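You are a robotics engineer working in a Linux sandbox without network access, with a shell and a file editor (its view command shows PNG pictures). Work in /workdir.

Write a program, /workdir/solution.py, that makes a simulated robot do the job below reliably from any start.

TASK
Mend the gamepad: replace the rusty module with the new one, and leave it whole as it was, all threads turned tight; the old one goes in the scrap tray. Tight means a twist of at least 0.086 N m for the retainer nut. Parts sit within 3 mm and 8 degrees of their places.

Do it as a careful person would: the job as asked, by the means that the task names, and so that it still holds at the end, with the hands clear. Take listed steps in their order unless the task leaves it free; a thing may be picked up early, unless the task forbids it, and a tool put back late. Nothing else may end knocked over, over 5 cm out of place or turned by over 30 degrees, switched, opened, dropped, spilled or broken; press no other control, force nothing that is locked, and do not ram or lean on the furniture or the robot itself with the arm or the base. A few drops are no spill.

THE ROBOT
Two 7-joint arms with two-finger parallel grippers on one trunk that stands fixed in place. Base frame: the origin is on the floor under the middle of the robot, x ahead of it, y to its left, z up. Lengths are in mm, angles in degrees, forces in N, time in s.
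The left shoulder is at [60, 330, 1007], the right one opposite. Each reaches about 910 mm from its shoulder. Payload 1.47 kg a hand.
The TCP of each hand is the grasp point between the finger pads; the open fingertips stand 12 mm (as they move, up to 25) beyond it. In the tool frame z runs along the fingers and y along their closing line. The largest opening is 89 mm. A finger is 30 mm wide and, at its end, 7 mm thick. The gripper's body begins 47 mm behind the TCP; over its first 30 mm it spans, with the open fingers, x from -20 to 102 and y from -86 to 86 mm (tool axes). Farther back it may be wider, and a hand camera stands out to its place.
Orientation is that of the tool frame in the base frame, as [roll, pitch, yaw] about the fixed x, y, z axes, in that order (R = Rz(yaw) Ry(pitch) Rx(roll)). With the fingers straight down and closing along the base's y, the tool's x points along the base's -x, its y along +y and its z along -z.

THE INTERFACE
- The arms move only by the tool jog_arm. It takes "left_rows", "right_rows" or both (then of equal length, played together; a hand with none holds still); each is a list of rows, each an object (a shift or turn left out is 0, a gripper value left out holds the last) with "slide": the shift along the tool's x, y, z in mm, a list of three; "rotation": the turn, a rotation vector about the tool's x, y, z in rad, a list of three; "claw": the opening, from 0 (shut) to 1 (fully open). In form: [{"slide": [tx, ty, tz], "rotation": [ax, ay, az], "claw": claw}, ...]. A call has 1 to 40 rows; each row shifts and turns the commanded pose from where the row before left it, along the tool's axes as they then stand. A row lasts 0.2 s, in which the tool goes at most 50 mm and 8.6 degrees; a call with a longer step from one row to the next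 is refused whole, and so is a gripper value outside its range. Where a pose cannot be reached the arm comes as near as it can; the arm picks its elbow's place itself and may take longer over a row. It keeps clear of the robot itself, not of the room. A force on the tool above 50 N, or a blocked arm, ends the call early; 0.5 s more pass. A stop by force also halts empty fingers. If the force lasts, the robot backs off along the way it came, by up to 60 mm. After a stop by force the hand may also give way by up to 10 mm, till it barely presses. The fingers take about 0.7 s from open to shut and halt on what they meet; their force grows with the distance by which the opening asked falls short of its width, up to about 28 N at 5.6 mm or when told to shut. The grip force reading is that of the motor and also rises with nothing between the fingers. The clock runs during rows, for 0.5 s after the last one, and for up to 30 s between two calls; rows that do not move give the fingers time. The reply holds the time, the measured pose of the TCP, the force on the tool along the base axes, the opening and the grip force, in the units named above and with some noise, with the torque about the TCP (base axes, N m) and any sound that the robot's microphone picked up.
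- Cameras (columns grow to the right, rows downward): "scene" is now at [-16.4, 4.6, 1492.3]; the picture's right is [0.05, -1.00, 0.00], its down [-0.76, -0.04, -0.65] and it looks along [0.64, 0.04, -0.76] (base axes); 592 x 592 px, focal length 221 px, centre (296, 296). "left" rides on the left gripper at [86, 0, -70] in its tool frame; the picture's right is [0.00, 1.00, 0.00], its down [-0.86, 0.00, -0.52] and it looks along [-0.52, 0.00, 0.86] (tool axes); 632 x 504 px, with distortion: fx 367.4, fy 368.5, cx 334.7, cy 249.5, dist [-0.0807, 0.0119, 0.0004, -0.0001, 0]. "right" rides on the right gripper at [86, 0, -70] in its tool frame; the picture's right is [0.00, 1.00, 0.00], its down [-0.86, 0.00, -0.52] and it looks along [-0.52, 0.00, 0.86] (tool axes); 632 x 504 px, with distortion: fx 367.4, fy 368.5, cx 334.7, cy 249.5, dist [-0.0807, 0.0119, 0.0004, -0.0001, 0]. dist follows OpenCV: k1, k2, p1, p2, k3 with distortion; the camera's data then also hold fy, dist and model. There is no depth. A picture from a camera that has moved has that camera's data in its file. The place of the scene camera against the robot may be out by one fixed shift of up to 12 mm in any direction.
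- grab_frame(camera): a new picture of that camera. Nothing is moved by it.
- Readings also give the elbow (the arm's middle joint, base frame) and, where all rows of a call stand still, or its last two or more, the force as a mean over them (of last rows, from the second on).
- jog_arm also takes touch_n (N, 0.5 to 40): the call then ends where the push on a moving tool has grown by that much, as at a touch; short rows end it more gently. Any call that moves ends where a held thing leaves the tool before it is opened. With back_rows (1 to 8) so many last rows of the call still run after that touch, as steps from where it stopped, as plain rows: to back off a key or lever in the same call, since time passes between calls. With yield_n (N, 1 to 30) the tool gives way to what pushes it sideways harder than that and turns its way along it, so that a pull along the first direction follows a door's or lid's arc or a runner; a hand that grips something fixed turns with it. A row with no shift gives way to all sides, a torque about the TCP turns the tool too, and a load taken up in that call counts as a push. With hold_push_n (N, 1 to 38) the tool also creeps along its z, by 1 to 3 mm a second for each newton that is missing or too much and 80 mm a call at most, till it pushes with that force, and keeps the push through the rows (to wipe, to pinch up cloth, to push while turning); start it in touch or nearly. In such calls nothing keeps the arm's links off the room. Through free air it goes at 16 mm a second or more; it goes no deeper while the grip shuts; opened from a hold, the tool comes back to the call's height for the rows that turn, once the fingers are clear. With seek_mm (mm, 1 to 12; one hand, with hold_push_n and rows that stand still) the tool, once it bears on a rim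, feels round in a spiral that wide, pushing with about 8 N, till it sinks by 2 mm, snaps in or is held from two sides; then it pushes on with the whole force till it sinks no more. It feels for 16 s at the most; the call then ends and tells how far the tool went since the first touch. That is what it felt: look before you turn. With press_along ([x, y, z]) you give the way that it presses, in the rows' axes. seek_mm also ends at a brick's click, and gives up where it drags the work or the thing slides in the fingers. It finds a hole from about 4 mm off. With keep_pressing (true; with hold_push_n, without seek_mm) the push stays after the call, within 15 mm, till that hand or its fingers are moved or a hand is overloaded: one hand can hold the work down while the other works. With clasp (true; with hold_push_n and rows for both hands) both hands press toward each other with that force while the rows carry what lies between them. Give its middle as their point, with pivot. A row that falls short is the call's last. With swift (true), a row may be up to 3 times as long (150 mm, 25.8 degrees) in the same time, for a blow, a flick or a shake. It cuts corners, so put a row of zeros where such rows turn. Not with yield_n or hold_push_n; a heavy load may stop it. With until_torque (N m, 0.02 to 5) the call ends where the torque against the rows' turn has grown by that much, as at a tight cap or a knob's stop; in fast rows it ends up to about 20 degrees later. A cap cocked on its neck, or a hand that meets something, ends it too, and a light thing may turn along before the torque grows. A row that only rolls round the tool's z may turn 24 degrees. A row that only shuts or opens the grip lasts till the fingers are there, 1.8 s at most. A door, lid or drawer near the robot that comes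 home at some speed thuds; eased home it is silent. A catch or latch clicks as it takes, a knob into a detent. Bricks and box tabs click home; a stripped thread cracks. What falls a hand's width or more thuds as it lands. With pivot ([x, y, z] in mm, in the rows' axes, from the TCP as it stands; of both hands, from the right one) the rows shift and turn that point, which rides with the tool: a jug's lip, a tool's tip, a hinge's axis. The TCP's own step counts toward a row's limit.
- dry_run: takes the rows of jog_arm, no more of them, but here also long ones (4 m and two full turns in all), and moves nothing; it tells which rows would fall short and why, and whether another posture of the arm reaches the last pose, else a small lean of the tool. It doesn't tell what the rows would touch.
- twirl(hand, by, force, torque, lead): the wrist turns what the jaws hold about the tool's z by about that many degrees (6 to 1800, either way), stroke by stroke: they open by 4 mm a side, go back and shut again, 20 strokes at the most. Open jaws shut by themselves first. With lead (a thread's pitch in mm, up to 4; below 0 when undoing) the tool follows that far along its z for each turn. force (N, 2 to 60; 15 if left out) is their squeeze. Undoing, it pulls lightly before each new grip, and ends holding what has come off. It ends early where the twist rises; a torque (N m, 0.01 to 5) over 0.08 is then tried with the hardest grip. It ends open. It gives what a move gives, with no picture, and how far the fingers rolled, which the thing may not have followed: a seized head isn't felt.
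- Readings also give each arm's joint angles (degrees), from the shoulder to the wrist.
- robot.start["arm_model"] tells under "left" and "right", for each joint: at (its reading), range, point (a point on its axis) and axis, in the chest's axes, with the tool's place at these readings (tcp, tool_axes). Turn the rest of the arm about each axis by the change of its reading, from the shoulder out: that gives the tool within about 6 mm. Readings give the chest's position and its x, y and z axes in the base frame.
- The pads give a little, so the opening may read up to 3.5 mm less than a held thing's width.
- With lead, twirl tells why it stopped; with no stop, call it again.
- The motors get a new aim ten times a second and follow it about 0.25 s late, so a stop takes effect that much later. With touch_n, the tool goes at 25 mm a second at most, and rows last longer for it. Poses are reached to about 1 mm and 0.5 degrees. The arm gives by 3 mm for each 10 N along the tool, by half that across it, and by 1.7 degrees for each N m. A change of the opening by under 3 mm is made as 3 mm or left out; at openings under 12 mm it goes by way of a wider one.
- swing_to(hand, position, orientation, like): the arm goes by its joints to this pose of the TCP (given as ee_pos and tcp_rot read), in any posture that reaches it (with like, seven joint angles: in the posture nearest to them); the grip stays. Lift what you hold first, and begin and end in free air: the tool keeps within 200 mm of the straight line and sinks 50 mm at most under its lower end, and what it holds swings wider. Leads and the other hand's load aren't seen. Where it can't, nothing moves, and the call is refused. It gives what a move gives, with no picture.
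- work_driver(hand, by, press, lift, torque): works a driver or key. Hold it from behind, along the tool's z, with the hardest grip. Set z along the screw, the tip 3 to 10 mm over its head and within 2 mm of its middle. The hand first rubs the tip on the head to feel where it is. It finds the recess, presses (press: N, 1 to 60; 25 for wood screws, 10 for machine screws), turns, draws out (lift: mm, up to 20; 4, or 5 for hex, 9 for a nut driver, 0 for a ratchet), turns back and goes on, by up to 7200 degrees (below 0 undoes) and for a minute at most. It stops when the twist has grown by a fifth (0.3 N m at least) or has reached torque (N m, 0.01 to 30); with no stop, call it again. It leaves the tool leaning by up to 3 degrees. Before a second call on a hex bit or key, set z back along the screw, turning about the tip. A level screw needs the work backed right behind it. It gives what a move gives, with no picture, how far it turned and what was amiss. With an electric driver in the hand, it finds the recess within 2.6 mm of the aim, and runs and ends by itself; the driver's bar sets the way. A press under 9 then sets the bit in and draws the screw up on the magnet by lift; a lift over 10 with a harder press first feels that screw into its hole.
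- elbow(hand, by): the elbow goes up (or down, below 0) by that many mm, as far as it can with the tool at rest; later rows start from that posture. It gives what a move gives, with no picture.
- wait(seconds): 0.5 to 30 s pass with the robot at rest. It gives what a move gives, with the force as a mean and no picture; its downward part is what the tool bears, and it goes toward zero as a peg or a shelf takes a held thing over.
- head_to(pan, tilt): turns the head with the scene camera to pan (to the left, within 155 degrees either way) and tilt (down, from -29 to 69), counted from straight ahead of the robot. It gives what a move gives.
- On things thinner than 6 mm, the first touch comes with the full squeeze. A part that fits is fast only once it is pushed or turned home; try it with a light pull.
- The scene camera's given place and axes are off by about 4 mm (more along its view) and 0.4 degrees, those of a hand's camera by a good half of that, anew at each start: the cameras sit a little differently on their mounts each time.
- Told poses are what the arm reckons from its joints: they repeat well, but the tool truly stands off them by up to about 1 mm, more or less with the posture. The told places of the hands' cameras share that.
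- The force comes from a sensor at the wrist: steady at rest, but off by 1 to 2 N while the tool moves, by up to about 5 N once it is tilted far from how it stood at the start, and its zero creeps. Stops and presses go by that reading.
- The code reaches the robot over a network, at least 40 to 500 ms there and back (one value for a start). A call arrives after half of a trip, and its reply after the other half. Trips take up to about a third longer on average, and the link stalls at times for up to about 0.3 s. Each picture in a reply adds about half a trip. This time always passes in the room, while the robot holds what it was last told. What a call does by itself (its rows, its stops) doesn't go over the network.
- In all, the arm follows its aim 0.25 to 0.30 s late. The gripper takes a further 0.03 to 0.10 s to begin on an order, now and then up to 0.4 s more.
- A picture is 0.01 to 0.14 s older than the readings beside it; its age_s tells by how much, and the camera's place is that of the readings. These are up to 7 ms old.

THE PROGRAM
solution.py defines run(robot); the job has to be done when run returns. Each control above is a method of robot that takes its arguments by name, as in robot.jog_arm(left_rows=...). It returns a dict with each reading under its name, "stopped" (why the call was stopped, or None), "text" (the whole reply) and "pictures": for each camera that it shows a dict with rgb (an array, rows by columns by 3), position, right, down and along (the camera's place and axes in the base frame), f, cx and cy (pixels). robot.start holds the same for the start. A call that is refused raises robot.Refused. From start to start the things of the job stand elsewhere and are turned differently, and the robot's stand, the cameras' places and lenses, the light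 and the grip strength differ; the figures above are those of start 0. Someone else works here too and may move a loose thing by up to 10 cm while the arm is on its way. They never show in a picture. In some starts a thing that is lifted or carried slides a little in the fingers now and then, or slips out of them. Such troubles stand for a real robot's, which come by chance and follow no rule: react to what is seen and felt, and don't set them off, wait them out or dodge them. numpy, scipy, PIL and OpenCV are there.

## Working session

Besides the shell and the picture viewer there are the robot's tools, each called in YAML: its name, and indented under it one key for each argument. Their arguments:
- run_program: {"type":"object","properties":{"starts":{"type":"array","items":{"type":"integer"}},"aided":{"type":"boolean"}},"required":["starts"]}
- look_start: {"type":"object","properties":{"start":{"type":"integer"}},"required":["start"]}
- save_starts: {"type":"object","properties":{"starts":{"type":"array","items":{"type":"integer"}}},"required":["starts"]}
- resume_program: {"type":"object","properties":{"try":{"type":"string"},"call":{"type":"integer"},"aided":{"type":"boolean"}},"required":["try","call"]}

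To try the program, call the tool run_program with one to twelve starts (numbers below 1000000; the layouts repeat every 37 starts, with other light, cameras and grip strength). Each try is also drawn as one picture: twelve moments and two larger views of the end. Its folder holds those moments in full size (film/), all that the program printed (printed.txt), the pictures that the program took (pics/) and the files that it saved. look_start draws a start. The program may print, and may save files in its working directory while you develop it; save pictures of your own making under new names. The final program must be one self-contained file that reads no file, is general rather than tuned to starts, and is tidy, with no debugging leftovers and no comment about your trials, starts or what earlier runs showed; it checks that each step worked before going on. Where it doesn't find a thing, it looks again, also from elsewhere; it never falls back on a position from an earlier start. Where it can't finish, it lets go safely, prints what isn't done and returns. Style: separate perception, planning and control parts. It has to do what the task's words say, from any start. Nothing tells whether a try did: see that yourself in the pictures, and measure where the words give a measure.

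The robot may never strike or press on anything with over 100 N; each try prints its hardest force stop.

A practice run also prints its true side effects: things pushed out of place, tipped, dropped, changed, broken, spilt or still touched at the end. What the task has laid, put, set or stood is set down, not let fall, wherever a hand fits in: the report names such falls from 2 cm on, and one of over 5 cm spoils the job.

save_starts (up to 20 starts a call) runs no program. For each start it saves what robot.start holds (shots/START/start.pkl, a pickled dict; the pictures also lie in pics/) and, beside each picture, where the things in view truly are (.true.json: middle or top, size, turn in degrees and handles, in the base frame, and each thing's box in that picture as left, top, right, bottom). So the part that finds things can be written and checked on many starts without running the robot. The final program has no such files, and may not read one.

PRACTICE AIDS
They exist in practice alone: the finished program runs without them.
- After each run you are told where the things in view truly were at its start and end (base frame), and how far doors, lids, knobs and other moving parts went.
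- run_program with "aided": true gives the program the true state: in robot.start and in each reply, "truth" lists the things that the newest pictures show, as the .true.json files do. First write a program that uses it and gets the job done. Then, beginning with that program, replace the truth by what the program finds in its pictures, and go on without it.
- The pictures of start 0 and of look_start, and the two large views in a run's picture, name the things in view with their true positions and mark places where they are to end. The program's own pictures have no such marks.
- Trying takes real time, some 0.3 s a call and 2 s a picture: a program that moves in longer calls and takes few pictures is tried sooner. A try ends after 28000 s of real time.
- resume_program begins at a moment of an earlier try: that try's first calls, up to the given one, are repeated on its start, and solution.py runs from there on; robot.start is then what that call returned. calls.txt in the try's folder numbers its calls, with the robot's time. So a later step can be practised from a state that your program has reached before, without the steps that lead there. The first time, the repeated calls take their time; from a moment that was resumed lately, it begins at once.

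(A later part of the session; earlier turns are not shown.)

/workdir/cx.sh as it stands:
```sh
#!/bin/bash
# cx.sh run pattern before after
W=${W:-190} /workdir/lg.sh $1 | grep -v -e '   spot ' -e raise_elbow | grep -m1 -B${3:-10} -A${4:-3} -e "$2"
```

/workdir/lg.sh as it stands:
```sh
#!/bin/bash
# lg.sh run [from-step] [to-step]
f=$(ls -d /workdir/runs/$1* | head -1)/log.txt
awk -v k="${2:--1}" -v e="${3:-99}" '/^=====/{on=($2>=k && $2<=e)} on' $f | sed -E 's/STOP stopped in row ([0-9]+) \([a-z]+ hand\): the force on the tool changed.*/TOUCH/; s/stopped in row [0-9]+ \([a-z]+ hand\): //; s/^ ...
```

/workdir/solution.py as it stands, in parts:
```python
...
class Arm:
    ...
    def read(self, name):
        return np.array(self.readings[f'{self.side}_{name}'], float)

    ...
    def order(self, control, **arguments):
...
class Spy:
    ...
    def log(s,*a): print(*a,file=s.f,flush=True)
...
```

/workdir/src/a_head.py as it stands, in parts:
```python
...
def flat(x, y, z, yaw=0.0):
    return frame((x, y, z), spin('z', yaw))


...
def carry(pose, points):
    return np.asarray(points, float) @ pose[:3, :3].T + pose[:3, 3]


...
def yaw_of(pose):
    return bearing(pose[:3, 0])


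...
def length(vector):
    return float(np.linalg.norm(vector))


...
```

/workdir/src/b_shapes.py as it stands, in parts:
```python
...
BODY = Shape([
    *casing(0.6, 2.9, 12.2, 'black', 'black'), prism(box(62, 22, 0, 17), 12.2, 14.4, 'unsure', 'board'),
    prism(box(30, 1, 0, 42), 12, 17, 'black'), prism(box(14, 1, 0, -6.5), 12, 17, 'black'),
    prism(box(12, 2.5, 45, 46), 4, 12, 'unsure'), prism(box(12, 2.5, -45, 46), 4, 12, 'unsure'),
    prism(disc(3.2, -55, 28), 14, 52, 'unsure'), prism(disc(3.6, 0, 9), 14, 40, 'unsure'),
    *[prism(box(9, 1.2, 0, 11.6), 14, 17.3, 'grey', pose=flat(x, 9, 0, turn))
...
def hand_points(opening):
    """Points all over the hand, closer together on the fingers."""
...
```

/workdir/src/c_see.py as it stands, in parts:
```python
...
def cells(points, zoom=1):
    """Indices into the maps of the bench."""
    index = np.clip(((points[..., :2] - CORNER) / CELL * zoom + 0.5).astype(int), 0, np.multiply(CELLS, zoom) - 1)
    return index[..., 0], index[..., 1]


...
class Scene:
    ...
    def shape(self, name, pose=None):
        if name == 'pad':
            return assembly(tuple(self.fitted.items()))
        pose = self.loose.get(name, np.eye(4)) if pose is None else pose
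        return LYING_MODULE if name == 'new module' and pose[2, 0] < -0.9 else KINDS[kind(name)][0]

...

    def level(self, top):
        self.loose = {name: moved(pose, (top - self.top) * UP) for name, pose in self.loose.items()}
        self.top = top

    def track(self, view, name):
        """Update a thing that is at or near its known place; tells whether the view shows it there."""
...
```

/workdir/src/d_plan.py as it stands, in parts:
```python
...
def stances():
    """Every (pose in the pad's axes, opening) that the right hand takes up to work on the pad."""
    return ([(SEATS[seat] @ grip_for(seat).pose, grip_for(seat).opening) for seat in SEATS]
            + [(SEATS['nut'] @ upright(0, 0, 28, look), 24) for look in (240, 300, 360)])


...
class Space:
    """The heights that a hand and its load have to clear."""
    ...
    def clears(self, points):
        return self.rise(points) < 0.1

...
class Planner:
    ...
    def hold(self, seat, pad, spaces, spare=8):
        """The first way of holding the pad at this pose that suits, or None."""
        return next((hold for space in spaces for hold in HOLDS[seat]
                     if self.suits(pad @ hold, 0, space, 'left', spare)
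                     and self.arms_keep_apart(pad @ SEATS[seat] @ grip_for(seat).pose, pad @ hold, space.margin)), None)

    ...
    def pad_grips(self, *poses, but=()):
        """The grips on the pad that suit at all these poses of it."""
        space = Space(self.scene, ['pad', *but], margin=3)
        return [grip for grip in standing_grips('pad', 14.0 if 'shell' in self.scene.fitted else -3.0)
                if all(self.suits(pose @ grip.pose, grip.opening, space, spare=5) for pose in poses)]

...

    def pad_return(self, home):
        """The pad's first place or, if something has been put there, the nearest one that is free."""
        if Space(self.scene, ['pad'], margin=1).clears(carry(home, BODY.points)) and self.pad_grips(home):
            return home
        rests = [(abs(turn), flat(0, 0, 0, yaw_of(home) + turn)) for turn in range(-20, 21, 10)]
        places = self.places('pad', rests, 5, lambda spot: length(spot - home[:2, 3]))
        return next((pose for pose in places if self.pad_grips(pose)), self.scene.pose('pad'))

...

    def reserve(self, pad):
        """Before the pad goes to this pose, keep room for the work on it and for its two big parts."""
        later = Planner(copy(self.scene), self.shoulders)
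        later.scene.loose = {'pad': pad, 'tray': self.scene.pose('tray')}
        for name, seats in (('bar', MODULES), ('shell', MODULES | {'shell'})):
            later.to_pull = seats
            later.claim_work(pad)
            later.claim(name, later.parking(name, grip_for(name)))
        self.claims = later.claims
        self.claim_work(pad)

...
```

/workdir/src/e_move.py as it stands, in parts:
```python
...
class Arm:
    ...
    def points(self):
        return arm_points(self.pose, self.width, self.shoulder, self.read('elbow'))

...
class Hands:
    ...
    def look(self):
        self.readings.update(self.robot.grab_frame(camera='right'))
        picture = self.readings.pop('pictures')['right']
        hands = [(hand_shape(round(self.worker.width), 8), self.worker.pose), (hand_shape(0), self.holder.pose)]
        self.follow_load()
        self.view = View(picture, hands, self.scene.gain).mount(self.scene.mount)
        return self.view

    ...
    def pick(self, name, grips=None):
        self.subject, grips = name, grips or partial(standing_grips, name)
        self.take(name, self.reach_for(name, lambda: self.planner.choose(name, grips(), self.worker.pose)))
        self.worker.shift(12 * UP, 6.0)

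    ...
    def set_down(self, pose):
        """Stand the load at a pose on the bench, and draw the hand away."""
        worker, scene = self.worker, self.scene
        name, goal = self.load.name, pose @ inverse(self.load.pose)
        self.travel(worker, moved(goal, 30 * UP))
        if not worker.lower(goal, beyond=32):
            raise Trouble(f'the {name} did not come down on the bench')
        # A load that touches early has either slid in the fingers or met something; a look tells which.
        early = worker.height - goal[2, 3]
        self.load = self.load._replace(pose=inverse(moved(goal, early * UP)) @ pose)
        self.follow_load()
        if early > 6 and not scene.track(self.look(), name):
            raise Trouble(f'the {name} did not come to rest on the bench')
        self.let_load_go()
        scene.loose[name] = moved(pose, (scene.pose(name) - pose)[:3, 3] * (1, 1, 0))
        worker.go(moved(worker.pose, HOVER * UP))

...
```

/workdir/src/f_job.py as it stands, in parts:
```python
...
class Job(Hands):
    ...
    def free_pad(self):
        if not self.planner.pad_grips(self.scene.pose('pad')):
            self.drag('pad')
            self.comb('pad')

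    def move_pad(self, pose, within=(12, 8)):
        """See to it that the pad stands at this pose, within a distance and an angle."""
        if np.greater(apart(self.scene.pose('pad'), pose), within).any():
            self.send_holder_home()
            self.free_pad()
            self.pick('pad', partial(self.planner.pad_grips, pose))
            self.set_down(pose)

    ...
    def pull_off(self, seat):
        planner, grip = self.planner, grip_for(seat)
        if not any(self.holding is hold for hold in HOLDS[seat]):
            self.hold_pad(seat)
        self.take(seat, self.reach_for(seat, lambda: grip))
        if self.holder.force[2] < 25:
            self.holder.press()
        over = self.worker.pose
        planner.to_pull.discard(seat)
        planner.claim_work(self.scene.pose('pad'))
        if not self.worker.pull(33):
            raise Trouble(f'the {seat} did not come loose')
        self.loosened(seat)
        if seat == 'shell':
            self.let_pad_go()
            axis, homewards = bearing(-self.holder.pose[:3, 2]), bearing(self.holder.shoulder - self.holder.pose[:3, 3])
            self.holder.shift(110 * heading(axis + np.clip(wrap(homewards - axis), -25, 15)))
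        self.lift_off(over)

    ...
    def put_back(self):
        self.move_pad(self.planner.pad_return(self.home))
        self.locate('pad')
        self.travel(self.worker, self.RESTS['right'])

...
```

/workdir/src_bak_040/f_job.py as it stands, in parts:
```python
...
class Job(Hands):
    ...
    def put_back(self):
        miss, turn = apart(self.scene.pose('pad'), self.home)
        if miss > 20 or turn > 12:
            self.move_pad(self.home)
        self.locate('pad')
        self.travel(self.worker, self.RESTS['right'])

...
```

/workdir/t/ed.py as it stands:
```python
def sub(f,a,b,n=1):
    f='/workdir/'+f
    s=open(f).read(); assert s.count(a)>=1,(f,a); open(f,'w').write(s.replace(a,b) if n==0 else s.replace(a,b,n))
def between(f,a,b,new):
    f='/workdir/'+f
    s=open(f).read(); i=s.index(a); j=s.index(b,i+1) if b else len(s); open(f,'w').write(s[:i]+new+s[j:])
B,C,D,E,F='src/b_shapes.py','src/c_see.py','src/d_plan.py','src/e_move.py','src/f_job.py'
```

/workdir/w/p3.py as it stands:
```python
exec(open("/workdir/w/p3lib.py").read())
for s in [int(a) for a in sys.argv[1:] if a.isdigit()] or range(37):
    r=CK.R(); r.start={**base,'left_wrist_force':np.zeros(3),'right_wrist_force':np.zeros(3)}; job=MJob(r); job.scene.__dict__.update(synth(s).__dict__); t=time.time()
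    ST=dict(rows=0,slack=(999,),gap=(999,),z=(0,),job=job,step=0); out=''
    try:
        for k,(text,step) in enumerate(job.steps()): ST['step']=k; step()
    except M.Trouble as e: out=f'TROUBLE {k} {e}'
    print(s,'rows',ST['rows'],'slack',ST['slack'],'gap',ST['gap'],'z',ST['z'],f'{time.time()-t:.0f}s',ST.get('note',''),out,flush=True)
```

```bash
cd /workdir; W=170 ./lg.sh 062_start1032 5 6 | grep -v -e '   spot ' -e raise_elbow -e 'w 88' | head -75; echo; ./cx.sh 062_start1031 'click home' 24 1 | cut -c1-120
```

```text
===== 5 take off the right cap call 114
115 go>order R [674.8 -162.0 867.9] F [0.1 0.2 -0.1] Mz -0.01 w 30.4  q [28 40 -18 79 13 63 42] el 1201
    see pad [ 658.3 -136.6  739.6] -71.9 share 0.68 [ 0.8 -0.4  0. ]
117 lower>order R [676.2 -162.9 816.9] F [0.0 0.2 0.1] Mz 0.0 w 30.4  
118 grip>order R [676.9 -162.3 817.3] F [1.5 1.5 -0.1] Mz 0.02 w 18.8  
      TRUE load right cap off(tool) [-0.4  0.1 -0.7] tilt 0 yaw -72.0 at [676.0 -162.0 795.0]
119 shift>order R [676.9 -162.4 817.4] F [7.3 2.5 -8.6] Mz 0.01 w 18.8  
120 shift>order R [677.0 -162.3 817.4] F [3.5 1.3 -11.8] Mz 0.0 w 18.8  
121 shift>order R [680.2 -161.2 830.5] F [-0.1 0.0 -0.1] Mz -0.02 w 18.8  heard: pop 
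122 lift_off>order R [676.9 -161.9 866.9] F [-0.1 0.1 -0.1] Mz -0.02 w 18.8  
   INJECT (5 'right cap') 1 of 3
      TRUE load right cap off(tool) [-15.3  22.5  45.9] tilt 0 yaw -113.0 at [693.0 -276.0 748.0]
123 go>order R [718.7 -266.5 817.0] F [-0.1 -0.2 -0.2] Mz -0.01 w 32.4 STOP test: it has left the tool q [16 49 -16 72 14 61 32] el 1163
MISHAP the load slipped out of the fingers
125 grip>order R [719.1 -266.2 817.7] F [-0.1 0.0 0.0] Mz -0.01 w 0.0  
      TRUE new place thumb cap [689.0 -193.0 795.0] -65.0 tilt 0
126 grip>order R [719.4 -266.0 817.3] F [-0.1 0.1 0.1] Mz -0.01 w 8.0  
127 shift>order R [718.8 -266.4 864.8] F [0.1 -0.1 -0.1] Mz -0.01 w 8.0  
128 shift>order L [634.1 -143.4 798.9] F [0.6 0.8 18.6] Mz 0.04 w 0.0  
129 shift>order L [634.1 -143.1 802.7] F [1.8 0.8 0.8] Mz -0.06 w 0.0  
130 shift>order L [636.2 -146.2 821.9] F [2.3 0.7 0.5] Mz -0.03 w 0.0  
131 go>order R [500.7 -619.3 982.4] F [0.0 0.0 0.1] Mz -0.01 w 8.0  q [-7 12 -28 102 6 68 -37] el 1285
132 go>order L [636.6 -146.2 881.6] F [2.0 0.6 0.7] Mz -0.02 w 0.0  q [40 52 19 74 -91 65 26] el 1148
133 go>order L [489.1 670.7 1163.7] F [1.3 0.6 1.8] Mz 0.15 w 0.0  q [-4 5 -10 109 -82 86 23] el 1295
134 swing>order L [560.0 450.6 1109.7] F [0.1 -0.1 -0.1] Mz 0.0 w 0.0  q [-11 8 -3 84 0 88 -89] el 1289
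    see pad [ 658.8 -136.5  739.6] -72.2 share 0.83 [0.5 0.1 0. ]
      TRUE new place module [677.0 -162.0 774.0] -72.0 tilt 0
    FOUND right cap [ 689.2 -192.4  793.8] tilt 0 err [ 0.2  0.6 -1.2] true tilt 0
    GRIP right cap lean 62 w 22 rest 0 cost 7
149 go>order R [683.3 -178.6 872.2] F [-0.3 0.3 1.1] Mz 0.01 w 31.6  q [49 52 -26 77 -43 72 119] el 1150
    see right cap [ 688.7 -193.2  785.6] -36.2 share 0.93 [-0.5 -0.8  0. ]
152 lower>order R [683.0 -179.8 822.8] F [-0.4 0.3 1.0] Mz 0.02 w 31.6  
153 settle>order R [683.1 -178.7 821.7] F [-0.2 0.4 0.9] Mz -0.01 w 31.6  
154 grip>order R [683.1 -178.7 821.7] F [-0.2 0.5 0.9] Mz -0.01 w 15.6 STOP the held thing left the tool; the comma 
MISHAP the load slipped out of the fingers
156 grip>order R [683.1 -178.7 821.7] F [-0.2 0.5 1.0] Mz -0.01 w 23.6  
157 shift>order R [683.0 -178.8 864.4] F [-0.2 0.1 0.8] Mz 0.0 w 23.6  
    see pad [ 658.6 -136.3  739.6] -72.2 share 0.88 [-0.7  0.   0. ]
    FOUND right cap [ 688.8 -192.7  793.7] tilt 0 err [-0.2  0.3 -1.3] true tilt 0
    GRIP right cap lean 62 w 22 rest 0 cost 7
171 go>order R [683.5 -178.8 872.3] F [-0.3 0.1 0.9] Mz 0.01 w 32.4  q [55 56 -37 76 -33 70 115] el 1136
    see right cap [ 688.9 -193.3  785.5] 65.5 share 0.92 [ 0.  -0.6  0. ]
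174 lower>order R [683.3 -179.0 822.8] F [-0.5 0.2 1.2] Mz 0.04 w 32.4  
175 grip>order R [683.3 -179.0 822.9] F [-0.5 0.3 1.3] Mz 0.05 w 16.0  
      TRUE load right cap off(tool) [ 0.7 -0.3 -1.1] tilt 0 yaw -65.0 at [689.0 -193.0 845.0]
176 lift_off>order R [683.5 -179.4 873.0] F [-0.6 0.3 0.8] Mz 0.04 w 16.0  
177 go>order R [588.6 -177.4 806.6] F [1.5 -1.2 0.7] Mz 0.13 w 16.0  q [46 24 -22 131 -132 36 165] el 1256
179 lower>order R [589.8 -177.1 776.8] F [1.4 -1.4 1.0] Mz 0.13 w 16.0 TOUCH
      TRUE new place thumb cap [604.0 -179.0 748.0] -4.0 tilt 0
180 grip>order R [589.9 -177.1 776.7] F [1.5 -1.2 0.9] Mz 0.11 w 31.6  
181 go>order R [589.3 -176.7 826.7] F [1.5 -1.4 0.6] Mz 0.13 w 31.6  
    FOUND right cap [ 604.  -179.3  747.8] tilt 0 err [ 0.  -0.3 -0.2] true tilt 0
192 go>order R [675.8 -133.2 835.4] F [0.6 -0.3 0.0] Mz 0.02 w 72.0  q [-6 48 24 75 11 64 -103] el 1165
    see pad [ 658.7 -136.2  739.6] -72.2 share 0.82 [-0.   0.7  0. ]
195 lower>order R [675.8 -132.2 785.2] F [0.6 -0.5 0.0] Mz 0.01 w 72.0  
196 settle>order R [676.3 -132.9 785.0] F [0.4 -0.5 0.2] Mz 0.0 w 72.0  
197 grip>order R [676.4 -133.1 785.2] F [0.4 -0.6 0.2] Mz 0.0 w 58.0  
      TRUE load pad off(tool) [-0.5 -2.1  1.1] tilt 0 yaw -72.0 at [658.0 -136.0 778.0]
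198 shift>order R [676.1 -133.0 797.5] F [0.5 -0.3 -3.3] Mz 0.0 w 58.0  
199 go>order R [677.4 -146.7 815.1] F [0.9 -0.6 -3.1] Mz 0.05 w 58.0  q [5 38 7 94 31 42 -90] el 1206
200 lower>order R [676.6 -147.0 801.5] F [0.8 -0.7 -1.7] Mz 0.06 w 58.0 TOUCH
    see pad [ 664.9 -136.6  739.6] -102.6 share 0.17 [5.4 3.8 0. ]
MISHAP the pad did not come to rest on the bench
      TRUE load pad off(tool) [  6.8  -1.5 -14.3] tilt 1 yaw -102.0 at [660.0 -141.0 783.0]
203 grip>order R [676.8 -147.0 801.6] F [0.6 -1.0 -2.6] Mz 0.06 w 58.0  
204 shift>order R [677.5 -146.0 864.7] F [0.9 -0.7 -3.0] Mz 0.06 w 58.0  
205 go>order R [676.9 -147.2 831.0] F [0.8 -0.8 -2.9] Mz 0.04 w 58.0  q [4 36 8 94 30 44 -89] el 1212
206 lower>order R [677.2 -145.9 801.4] F [0.8 -0.6 -0.8] Mz 0.05 w 58.0 TOUCH
      TRUE new place module [664.0 -175.0 781.0] -102.0 tilt 12
      TRUE new place thumb cap [600.0 -182.0 749.0] -4.0 tilt 0
207 grip>order R [677.3 -145.8 801.6] F [0.9 -0.7 0.1] Mz 0.05 w 72.0  
208 go>order R [677.2 -146.2 851.7] F [0.9 -0.8 0.0] Mz 0.05 w 72.0  
    see pad [ 661.4 -145.2  739.6] -101.8 share 0.16 [ 1.4 -5.6  0. ]
    see pad [ 660.4 -152.1  739.6] -102.6 share 0.16 [  0.3 -12.5   0. ]
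    see pad [ 662.7 -145.7  739.6] -102.6 share 0.45 [ 2.7 -6.1  0. ]

      TRUE new place module [640.0 -74.0 774.0] -88.0 tilt 0
313 grip>order R [638.1 -14.1 785.8] F [0.4 -0.4 0.1] Mz 0.0 w 28.7  
314 go>order R [637.5 -14.6 836.3] F [0.4 -0.2 -0.1] Mz 0.0 w 28.7  
315 go>order R [638.4 -14.9 868.1] F [0.3 -0.2 -0.4] Mz -0.01 w 0.0  q [36 44 -12 71 9 66 112] el 1184
    see pad [630.2 -44.6 739.4] -88.0 share 0.8 [0.1 0.1 0. ]
317 lower>order R [638.3 -13.2 819.8] F [0.2 -0.5 1.0] Mz -0.01 w 0.0 TOUCH
  thumb 1.5
318 <genexpr>>strain>shift>order R [638.7 -13.7 819.6] F [-0.2 -0.3 3.8] Mz 0.0 w 0.0  
319 <genexpr>>strain>shift>order R [639.6 -13.0 819.1] F [-0.2 -0.3 7.9] Mz 0.0 w 0.0  
320 <genexpr>>strain>shift>order R [640.5 -13.0 818.7] F [-0.7 -1.4 11.8] Mz -0.01 w 0.0  
321 <genexpr>>strain>shift>order R [641.4 -13.6 818.7] F [-1.2 -2.0 15.4] Mz -0.01 w 0.0  
322 press>order R [647.8 -13.6 818.6] F [0.8 -3.8 36.9] Mz -0.01 w 0.0  
  pressed 0.30
323 shift>order R [642.0 -13.8 818.8] F [-1.0 -2.3 15.4] Mz -0.01 w 0.0  
324 shift>order R [639.5 -13.6 825.2] F [0.3 -0.3 -0.1] Mz -0.01 w 0.0  
325 shift>order R [640.1 -12.5 845.6] F [0.4 -0.4 -0.2] Mz -0.01 w 0.0  
326 go>order R [640.5 -12.6 868.2] F [0.3 -0.2 -0.1] Mz -0.01 w 0.0  
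327 go>order R [637.6 -13.5 834.4] F [0.3 -0.3 -0.1] Mz -0.01 w 28.7  q [36 46 -12 73 9 62 112] el 1174
    see pad [630.5 -44.4 739.4] -88.0 share 0.79 [0.2 0.2 0. ]
329 lower>order R [638.3 -14.8 784.9] F [0.4 -0.2 0.0] Mz -0.01 w 28.7  
330 grip>order R [638.4 -14.9 784.9] F [0.3 -0.2 0.1] Mz -0.01 w 20.1  
      TRUE load left module off(tool) [-0.   0.2 -2.3] tilt 0 yaw -178.0 at [638.0 -14.0 779.0]
331 shift>order R [638.2 -14.9 788.2] F [0.4 -0.3 -0.3] Mz -0.01 w 20.1  
332 tug>order R [639.5 -14.8 785.1] F [0.4 -0.1 -0.3] Mz -0.01 w 20.1  
MISHAP the new module did not click home
      TRUE load new module off(tool) [ 0.   0.5 -2.3] tilt 0 yaw -178.0 at [639.0 -14.0 776.0]
```

```bash
cd /workdir && ./cx.sh 062_start1024 'has slid' 14 1 | cut -c1-140; ls runs/062_start1032/spot*
```

```text
      TRUE new place module [602.0 -228.0 774.0] -111.0 tilt 0
      TRUE new place thumb cap [556.0 -308.0 748.0] -130.0 tilt 0
517 grip>order R [620.4 -204.9 786.0] F [-0.6 0.2 0.4] Mz -0.01 w 72.1  
518 go>order R [620.2 -204.7 835.8] F [-0.7 0.2 0.3] Mz -0.03 w 72.1  
519 go>order R [540.1 -188.8 817.4] F [-0.5 0.2 0.4] Mz 0.02 w 32.0  q [-2 19 20 121 -10 42 -109] el 1268
    see cross [ 540.1 -188.2  739.8] -3.2 share 0.73 [-0.2  0.1  0. ]
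521 lower>order R [540.0 -187.8 767.8] F [0.1 -0.1 0.5] Mz 0.02 w 32.0  
522 grip>order R [539.9 -187.9 767.6] F [-0.1 -0.1 0.4] Mz 0.02 w 21.9  
      TRUE load cross off(tool) [-0.9 -0.7  0.3] tilt 0 yaw -93.0 at [540.0 -189.0 757.0]
523 shift>order R [539.9 -187.6 780.1] F [-0.4 0.3 0.2] Mz 0.01 w 21.9  
      TRUE load cross off(tool) [-0.8  0.1 -3.4] tilt 0 yaw 159.0 at [649.0 -155.0 844.0]
524 go>order R [649.9 -154.6 863.4] F [-0.2 -0.1 0.7] Mz 0.02 w 21.9  q [15 34 2 88 -1 58 -7] el 1222
    see pad [ 604.6 -196.2  739.8] -110.9 share 0.6 [ 0.1 -0.2  0. ]
    see cross [ 646.4 -156.1  835.6] -111.1 share 0.92 [-3.2 -1.6  0. ]
MISHAP the cross has slid in the fingers
527 grip>order R [649.8 -154.6 863.4] F [-0.2 -0.1 0.9] Mz 0.02 w 21.9  
runs/062_start1032/spot148.pkl
runs/062_start1032/spot170.pkl
runs/062_start1032/spot191.pkl
runs/062_start1032/spot47.pkl
runs/062_start1032/spot68.pkl
runs/062_start1032/spot87.pkl
```

```bash
cd /workdir && W=150 ./lg.sh 062_start1032 2 4 | grep -e 'see pad' -e 'TRUE moved gamepad' -e ' L ' -e '====' -e 'shift' | head -40; echo; W=130 ./lg.sh 062_start1031 12 12 | grep -e proud -e felt -e thumb -e pressed -e heard -e FOUND -e MISHAP -e 'TRUE load'
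```

```text
===== 2 put the pad to hand call 25
    see pad [ 635.1 -120.2  739.6] -79.1 share 0.91 [0.2 0.5 0. ]
31 shift>order R [652.8 -118.5 797.8] F [0.6 -0.4 -3.4] Mz 0.03 w 58.0  
36 shift>order R [676.8 -152.7 864.2] F [0.8 -1.0 -0.1] Mz 0.06 w 26.4  
===== 3 stand the new module up call 36
===== 4 take off the left cap call 87
90 swing>order L [490.7 669.8 1165.3] F [0.9 0.8 1.8] Mz 0.1 w 0.0  q [-4 5 -9 109 -82 86 23] el 1295
91 go>order L [634.8 -50.1 882.1] F [1.8 0.9 0.7] Mz -0.09 w 0.0  q [30 36 18 99 -99 54 36] el 1214
92 go>order L [634.7 -142.1 820.2] F [1.5 1.0 0.2] Mz -0.18 w 0.0  q [31 48 17 90 -122 38 39] el 1166
    see pad [ 657.5 -145.5  739.6] -102.1 share 0.08 [-1.7  3.2  0. ]
    see pad [ 657.7 -135.8  739.6] -72.5 share 0.84 [-1.5 12.9  0. ]
    see pad [ 657.1 -135.8  739.6] -72.4 share 0.9 [-0.5 -0.1  0. ]
97 go>order L [632.9 -142.8 809.5] F [1.7 0.8 0.5] Mz -0.05 w 0.0  
98 lower>order L [633.2 -142.6 800.6] F [1.7 0.7 1.8] Mz -0.04 w 0.0 TOUCH
99 <genexpr>>strain>shift>order L [633.3 -142.5 800.3] F [1.9 2.1 5.3] Mz -0.1 w 0.0  
100 <genexpr>>strain>shift>order L [633.4 -142.5 799.7] F [-0.3 3.6 9.3] Mz -0.06 w 0.0  
101 <genexpr>>strain>shift>order L [633.4 -142.5 799.3] F [-1.5 3.3 12.6] Mz -0.02 w 0.0  
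102 <genexpr>>strain>shift>order L [633.1 -142.4 799.2] F [-0.6 2.4 15.4] Mz -0.05 w 0.0  
103 press>order L [632.8 -142.5 798.0] F [-6.3 4.7 39.9] Mz -0.09 w 0.0  
    see pad [ 657.6 -136.2  739.6] -72.2 share 0.85 [ 0.4 -0.4  0. ]
108 shift>order R [657.3 -104.6 817.1] F [4.5 2.2 -10.5] Mz 0.01 w 18.8  
109 shift>order R [659.2 -103.2 828.7] F [-0.1 0.2 -0.2] Mz -0.01 w 18.8  heard: pop 

      TRUE load new module off(tool) [-0.6  0.1 -0.7] tilt 0 yaw -83.0 at [483.0 27.0 772.0]
  proud 1.20 [0.38 0.47]
  thumb 1.5
  pressed 0.30
      TRUE load left module off(tool) [-0.   0.2 -2.3] tilt 0 yaw -178.0 at [638.0 -14.0 779.0]
MISHAP the new module did not click home
      TRUE load new module off(tool) [ 0.   0.5 -2.3] tilt 0 yaw -178.0 at [639.0 -14.0 776.0]
    FOUND new module [477.1  28.2 759.4] tilt 0 err [ 0.1  0.2 -0.6] true tilt 0
      TRUE load new module off(tool) [-0.3 -0.2 -0.9] tilt 0 yaw -178.0 at [477.0 29.0 772.0]
  proud 1.20 [-0.17  0.25]
  thumb 1.20
371 <genexpr>>strain>shift>order R [640.8 -12.3 818.0] F [-1.7 -1.3 11.5] Mz -0.01 w 0.0  heard: snap 
  pressed -0.69
  thumb -0.09
  pressed -0.49
```

```bash
cd /workdir && PYTHONPATH=t python3 - <<'EOF'
from ed import *
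between(D,"    def pad_return(self","    def reserve(self",'''    def pad_place_near(self, wanted):
        """This pose for the pad or, if something has got in the way, the nearest one that is free."""
        if Space(self.scene, ['pad'], margin=1).clears(carry(wanted, BODY.points)) and self.pad_grips(wanted):
            return wanted
        rests = [(abs(turn), flat(0, 0, 0, yaw_of(wanted) + turn)) for turn in range(-20, 21, 10)]
        places = self.places('pad', rests, 5, lambda spot: length(spot - wanted[:2, 3]))
        return next((pose for pose in places if self.pad_grips(pose)), self.scene.pose('pad'))

    def claim_work(self, *pads):
        """Keep the room free that the pad at these poses, and the hands on it, will still need."""
        spaces, clouds = list(self.spaces('pad', 'new module')), []
        for pad in pads:
            holds = [self.hold(seat, pad, spaces) for seat in self.to_pull]
            hands = stances() + [(hold, 0) for hold in holds if hold is not None]
            clouds += [carry(pad, BODY.points)] + [carry(pad @ pose, hand_points(opening)) for pose, opening in hands]
        self.claims['pad'] = np.vstack(clouds)

''')
sub(F,"planner.claim_work(self.scene.pose('pad'))","planner.claim_work(self.pad_place, self.scene.pose('pad'))")
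sub(F,"self.move_pad(self.planner.pad_return(self.home))","self.move_pad(self.home)")
sub(F,"""            self.free_pad()
            self.pick('pad'""","""            self.free_pad()
            pose = self.planner.pad_place_near(pose)
            self.pick('pad'""")
sub(E,"""        if early > 6 and not scene.track(self.look(), name):
""","""        if early > 6 and not scene.track(self.look(), name):
            scene.block(carry(pose, scene.shape(name).points), early)
""")
sub(C,"""    def level(self, top):""","""    def block(self, points, height):
        \"\"\"Note that something unseen of this height has been felt under the points.\"\"\"
        np.maximum.at(self.heights, cells(points), height + 4)

    def level(self, top):""")
EOF
grep -n "heights" src/*.py
```

```text
src/c_see.py:352:    return extent, bare, stand_heights(places, extent, tall)
src/c_see.py:355:def stand_heights(places, extent, tall):
src/c_see.py:370:        self.extent, self.bare, self.heights = np.ones(CELLS, bool), np.ones(CELLS, bool), np.zeros(CELLS)
src/c_see.py:425:        self.extent, self.bare, self.heights = map_bench(views, self.top, self.things())
src/c_see.py:429:        np.maximum.at(self.heights, cells(points), height + 4)
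src/c_see.py:455:        allowed = (grown(self.extent, 40) > 0) & (self.heights < 60)
src/c_see.py:482:        spots = np.argwhere((grown(self.bare, 8) > 0) & (self.heights < 20)) * CELL + CORNER
src/d_plan.py:117:    """The heights that a hand and its load have to clear."""
src/d_plan.py:121:        leaflets = np.kron(grown(scene.heights, 12 * (margin > 2)), np.ones((self.zoom,) * 2, np.float32)) - 4
src/d_plan.py:122:        heights = np.full_like(leaflets, floor)
src/d_plan.py:126:            cv2.fillConvexPoly(heights, outline, max(floor, points[:, 2].max() - scene.top + 1 + margin / 2))
src/d_plan.py:127:        np.maximum.at(heights, cells(cloud, self.zoom), cloud[:, 2] - scene.top + 11)
src/d_plan.py:128:        self.heights = scene.top + grown(np.maximum(heights, leaflets), margin * self.zoom)
src/d_plan.py:132:        return (self.heights[cells(points, self.zoom)] - points[:, 2]).max()
src/d_plan.py:214:        free = scene.bare & (inland > 14) & (Space(scene, [name, *but], margin=0).heights < scene.top - 3)
src/d_plan.py:336:        free = scene.bare & (Space(scene, [name], margin=0).heights < points[:, 2].min() + 3)
```

```bash
cd /workdir && PYTHONPATH=t python3 - <<'EOF'
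from ed import *
between(C,"    def block(self","    def level(self","")
sub(E,"scene.block(carry(pose, scene.shape(name).points), early)","self.planner.claims['something unseen'] = carry(pose, scene.shape(name).points)")
EOF
cat > build.py <<'EOF'
import sys,glob,re
parts=[open(f).read().rstrip('\n') for f in sorted(glob.glob('/workdir/src/?_*.py'))]
s='\n\n\n'.join(parts)+'\n'
s=''.join(l for l in s.splitlines(True) if not re.match(r'\s*LOG\(',l))
assert 'LOG' not in s
open('/workdir/solution.py','w').write(s)
compile(s,'solution.py','exec')
EOF
cd w; (timeout 560 python3 p3.py $(seq 0 17) T > /tmp/a.txt 2>&1 &) ; timeout 560 python3 p3.py $(seq 18 36) T > /tmp/b.txt 2>&1; sleep 20; cat /tmp/a.txt /tmp/b.txt | awk '{print $1, $(NF)}' | tr '\n' ';'; grep -e TROUBLE -e Error /tmp/a.txt /tmp/b.txt
```

```text
0 6s;1 8s;2 5s;3 5s;4 33s;5 5s;6 15s;7 41s;8 6s;9 6s;10 6s;11 5s;12 4s;13 5s;14 5s;15 5s;16 24s;17 5s;18 6s;19 6s;20 10s;21 20s;22 4s;23 5s;24 22s;25 5s;26 REPLACED;27 5s;28 5s;29 6s;30 5s;31 6s;32 13s;33 5s;34 19s;35 12s;36 6s;
```

```bash
cd /workdir && python3 - <<'EOF'
import glob,re
for d in sorted(glob.glob('runs/05[27]_*')+glob.glob('runs/062_*')):
    L=open(d+'/log.txt').read()
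    if '===== 15' not in L: continue
    s=L[L.index('===== 14'):L.index('===== 15')]
    c=[(float(m[1]),float(m[2])) for m in re.finditer(r'screw_on>order.*Mz (\S+) w (\S+)',s)]
    nut=re.findall(r'retainer nut.*',s)
    print(d[5:],'strokes',sum(w>22 for _,w in c),'last',[m for m,w in c[-7:]],re.findall(r'heard: (.*)',s))
EOF
grep -h 'FOUND cross' runs/0{57,62}_*/log.txt | awk '{print $NF}' | tr '\n' ' '; python3 build.py; python3 -m pyflakes solution.py; awk 'length>130' solution.py | wc -l; wc solution.py
```

```text
052_start1 strokes 9 last [0.0, 0.0, 0.01, -0.02, -0.03, 0.18, -0.02] ['pop ', 'snap ']
052_start2 strokes 9 last [0.09, 0.02, 0.03, 0.12, 0.14, 0.19, 0.01] []
052_start26 strokes 9 last [-0.02, 0.02, -0.04, -0.02, 0.06, 0.14, -0.04] []
052_start3 strokes 9 last [0.04, 0.02, 0.02, 0.05, 0.11, 0.14, 0.01] ['pop ', 'snap ']
052_start35 strokes 9 last [-0.01, -0.02, 0.03, 0.05, 0.11, 0.2, -0.02] ['pop ', 'snap ']
052_start5 strokes 9 last [0.05, 0.08, 0.02, 0.03, 0.11, 0.19, 0.03] ['pop ', 'snap ']
052_start6 strokes 9 last [0.04, 0.05, 0.0, -0.01, 0.09, 0.16, 0.01] ['pop ', 'snap ']
052_start8 strokes 8 last [0.0, 0.0, 0.05, 0.06, 0.04, 0.12, -0.01] []
057_start20 strokes 9 last [0.05, 0.08, 0.02, 0.02, 0.09, 0.16, 0.02] ['pop ', 'snap ']
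057_start46 strokes 9 last [0.04, 0.05, -0.01, -0.01, 0.11, 0.16, 0.0] ['pop ', 'snap ']
057_start47 strokes 9 last [0.02, 0.05, 0.0, -0.01, 0.11, 0.18, -0.01] ['pop ', 'snap ']
057_start49 strokes 9 last [0.08, 0.03, 0.04, 0.08, 0.13, 0.2, 0.04] ['pop ', 'snap ']
057_start50 strokes 9 last [0.03, -0.02, -0.03, 0.06, 0.1, 0.17, -0.01] ['pop ', 'snap ']
057_start51 strokes 9 last [0.04, 0.0, 0.02, 0.03, 0.07, 0.15, 0.0] ['pop ', 'snap ']
057_start52 strokes 9 last [0.01, 0.08, 0.1, 0.11, 0.1, 0.15, 0.0] []
057_start54 strokes 9 last [0.05, 0.03, 0.04, 0.01, 0.02, 0.16, 0.01] []
057_start55 strokes 9 last [0.04, 0.01, -0.01, 0.05, 0.09, 0.14, 0.01] ['pop ', 'snap ']
062_start0 strokes 9 last [0.01, 0.04, -0.02, -0.01, 0.05, 0.11, -0.02] []
062_start1022 strokes 9 last [0.03, 0.03, 0.03, -0.01, 0.01, 0.15, 0.0] []
062_start1024 strokes 9 last [0.05, 0.01, 0.03, 0.06, 0.09, 0.16, 0.02] ['pop ', 'snap ']
062_start1031 strokes 9 last [0.01, 0.02, -0.01, -0.01, 0.07, 0.17, -0.01] ['pop ', 'snap ']
062_start1039 strokes 9 last [0.06, 0.01, 0.03, 0.06, 0.07, 0.14, 0.02] []
062_start1044 strokes 9 last [0.03, -0.01, -0.02, 0.04, 0.06, 0.12, -0.01] []
062_start1072 strokes 9 last [0.0, 0.01, 0.1, 0.04, -0.03, 0.23, 0.0] ['pop stops so far: 3 ', 'snap stops so far: 3 ']
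062_start28 strokes 8 last [0.01, 0.01, 0.01, 0.03, 0.0, 0.13, -0.01] []
062_start29 strokes 9 last [-0.01, 0.0, 0.04, 0.06, 0.11, 0.16, -0.01] []
062_start30 strokes 9 last [0.06, -0.02, 0.0, 0.09, 0.08, 0.16, -0.01] []
062_start56 strokes 9 last [0.05, 0.01, 0.01, 0.05, 0.11, 0.18, 0.01] ['pop ', 'snap ']
0 0 0 0 0 0 6 0 180 90 90 90 90 90 90 90 0 180 90 0 0
  2129  12280 104671 solution.py
python3.13: No module named pyflakes
```

```bash
cd /workdir && ls && wc -l src/* solution.py && cat build.py
```

```text
__pycache__
build.py
cam.py
cx.sh
dev.py
kin.py
lay.py
lg.sh
mk.py
mont.py
pics
runs
shots
sl.py
sm.py
solution.py
src
src_bak_040
src_bak_045
src_bak_047
src_bak_051
src_bak_055
start0
t
v
w
    86 src/a_head.py
   262 src/b_shapes.py
   536 src/c_see.py
   439 src/d_plan.py
   427 src/e_move.py
   377 src/f_job.py
  2129 solution.py
  4256 total
import sys,glob,re
parts=[open(f).read().rstrip('\n') for f in sorted(glob.glob('/workdir/src/?_*.py'))]
s='\n\n\n'.join(parts)+'\n'
s=''.join(l for l in s.splitlines(True) if not re.match(r'\s*LOG\(',l))
assert 'LOG' not in s
open('/workdir/solution.py','w').write(s)
compile(s,'solution.py','exec')
```

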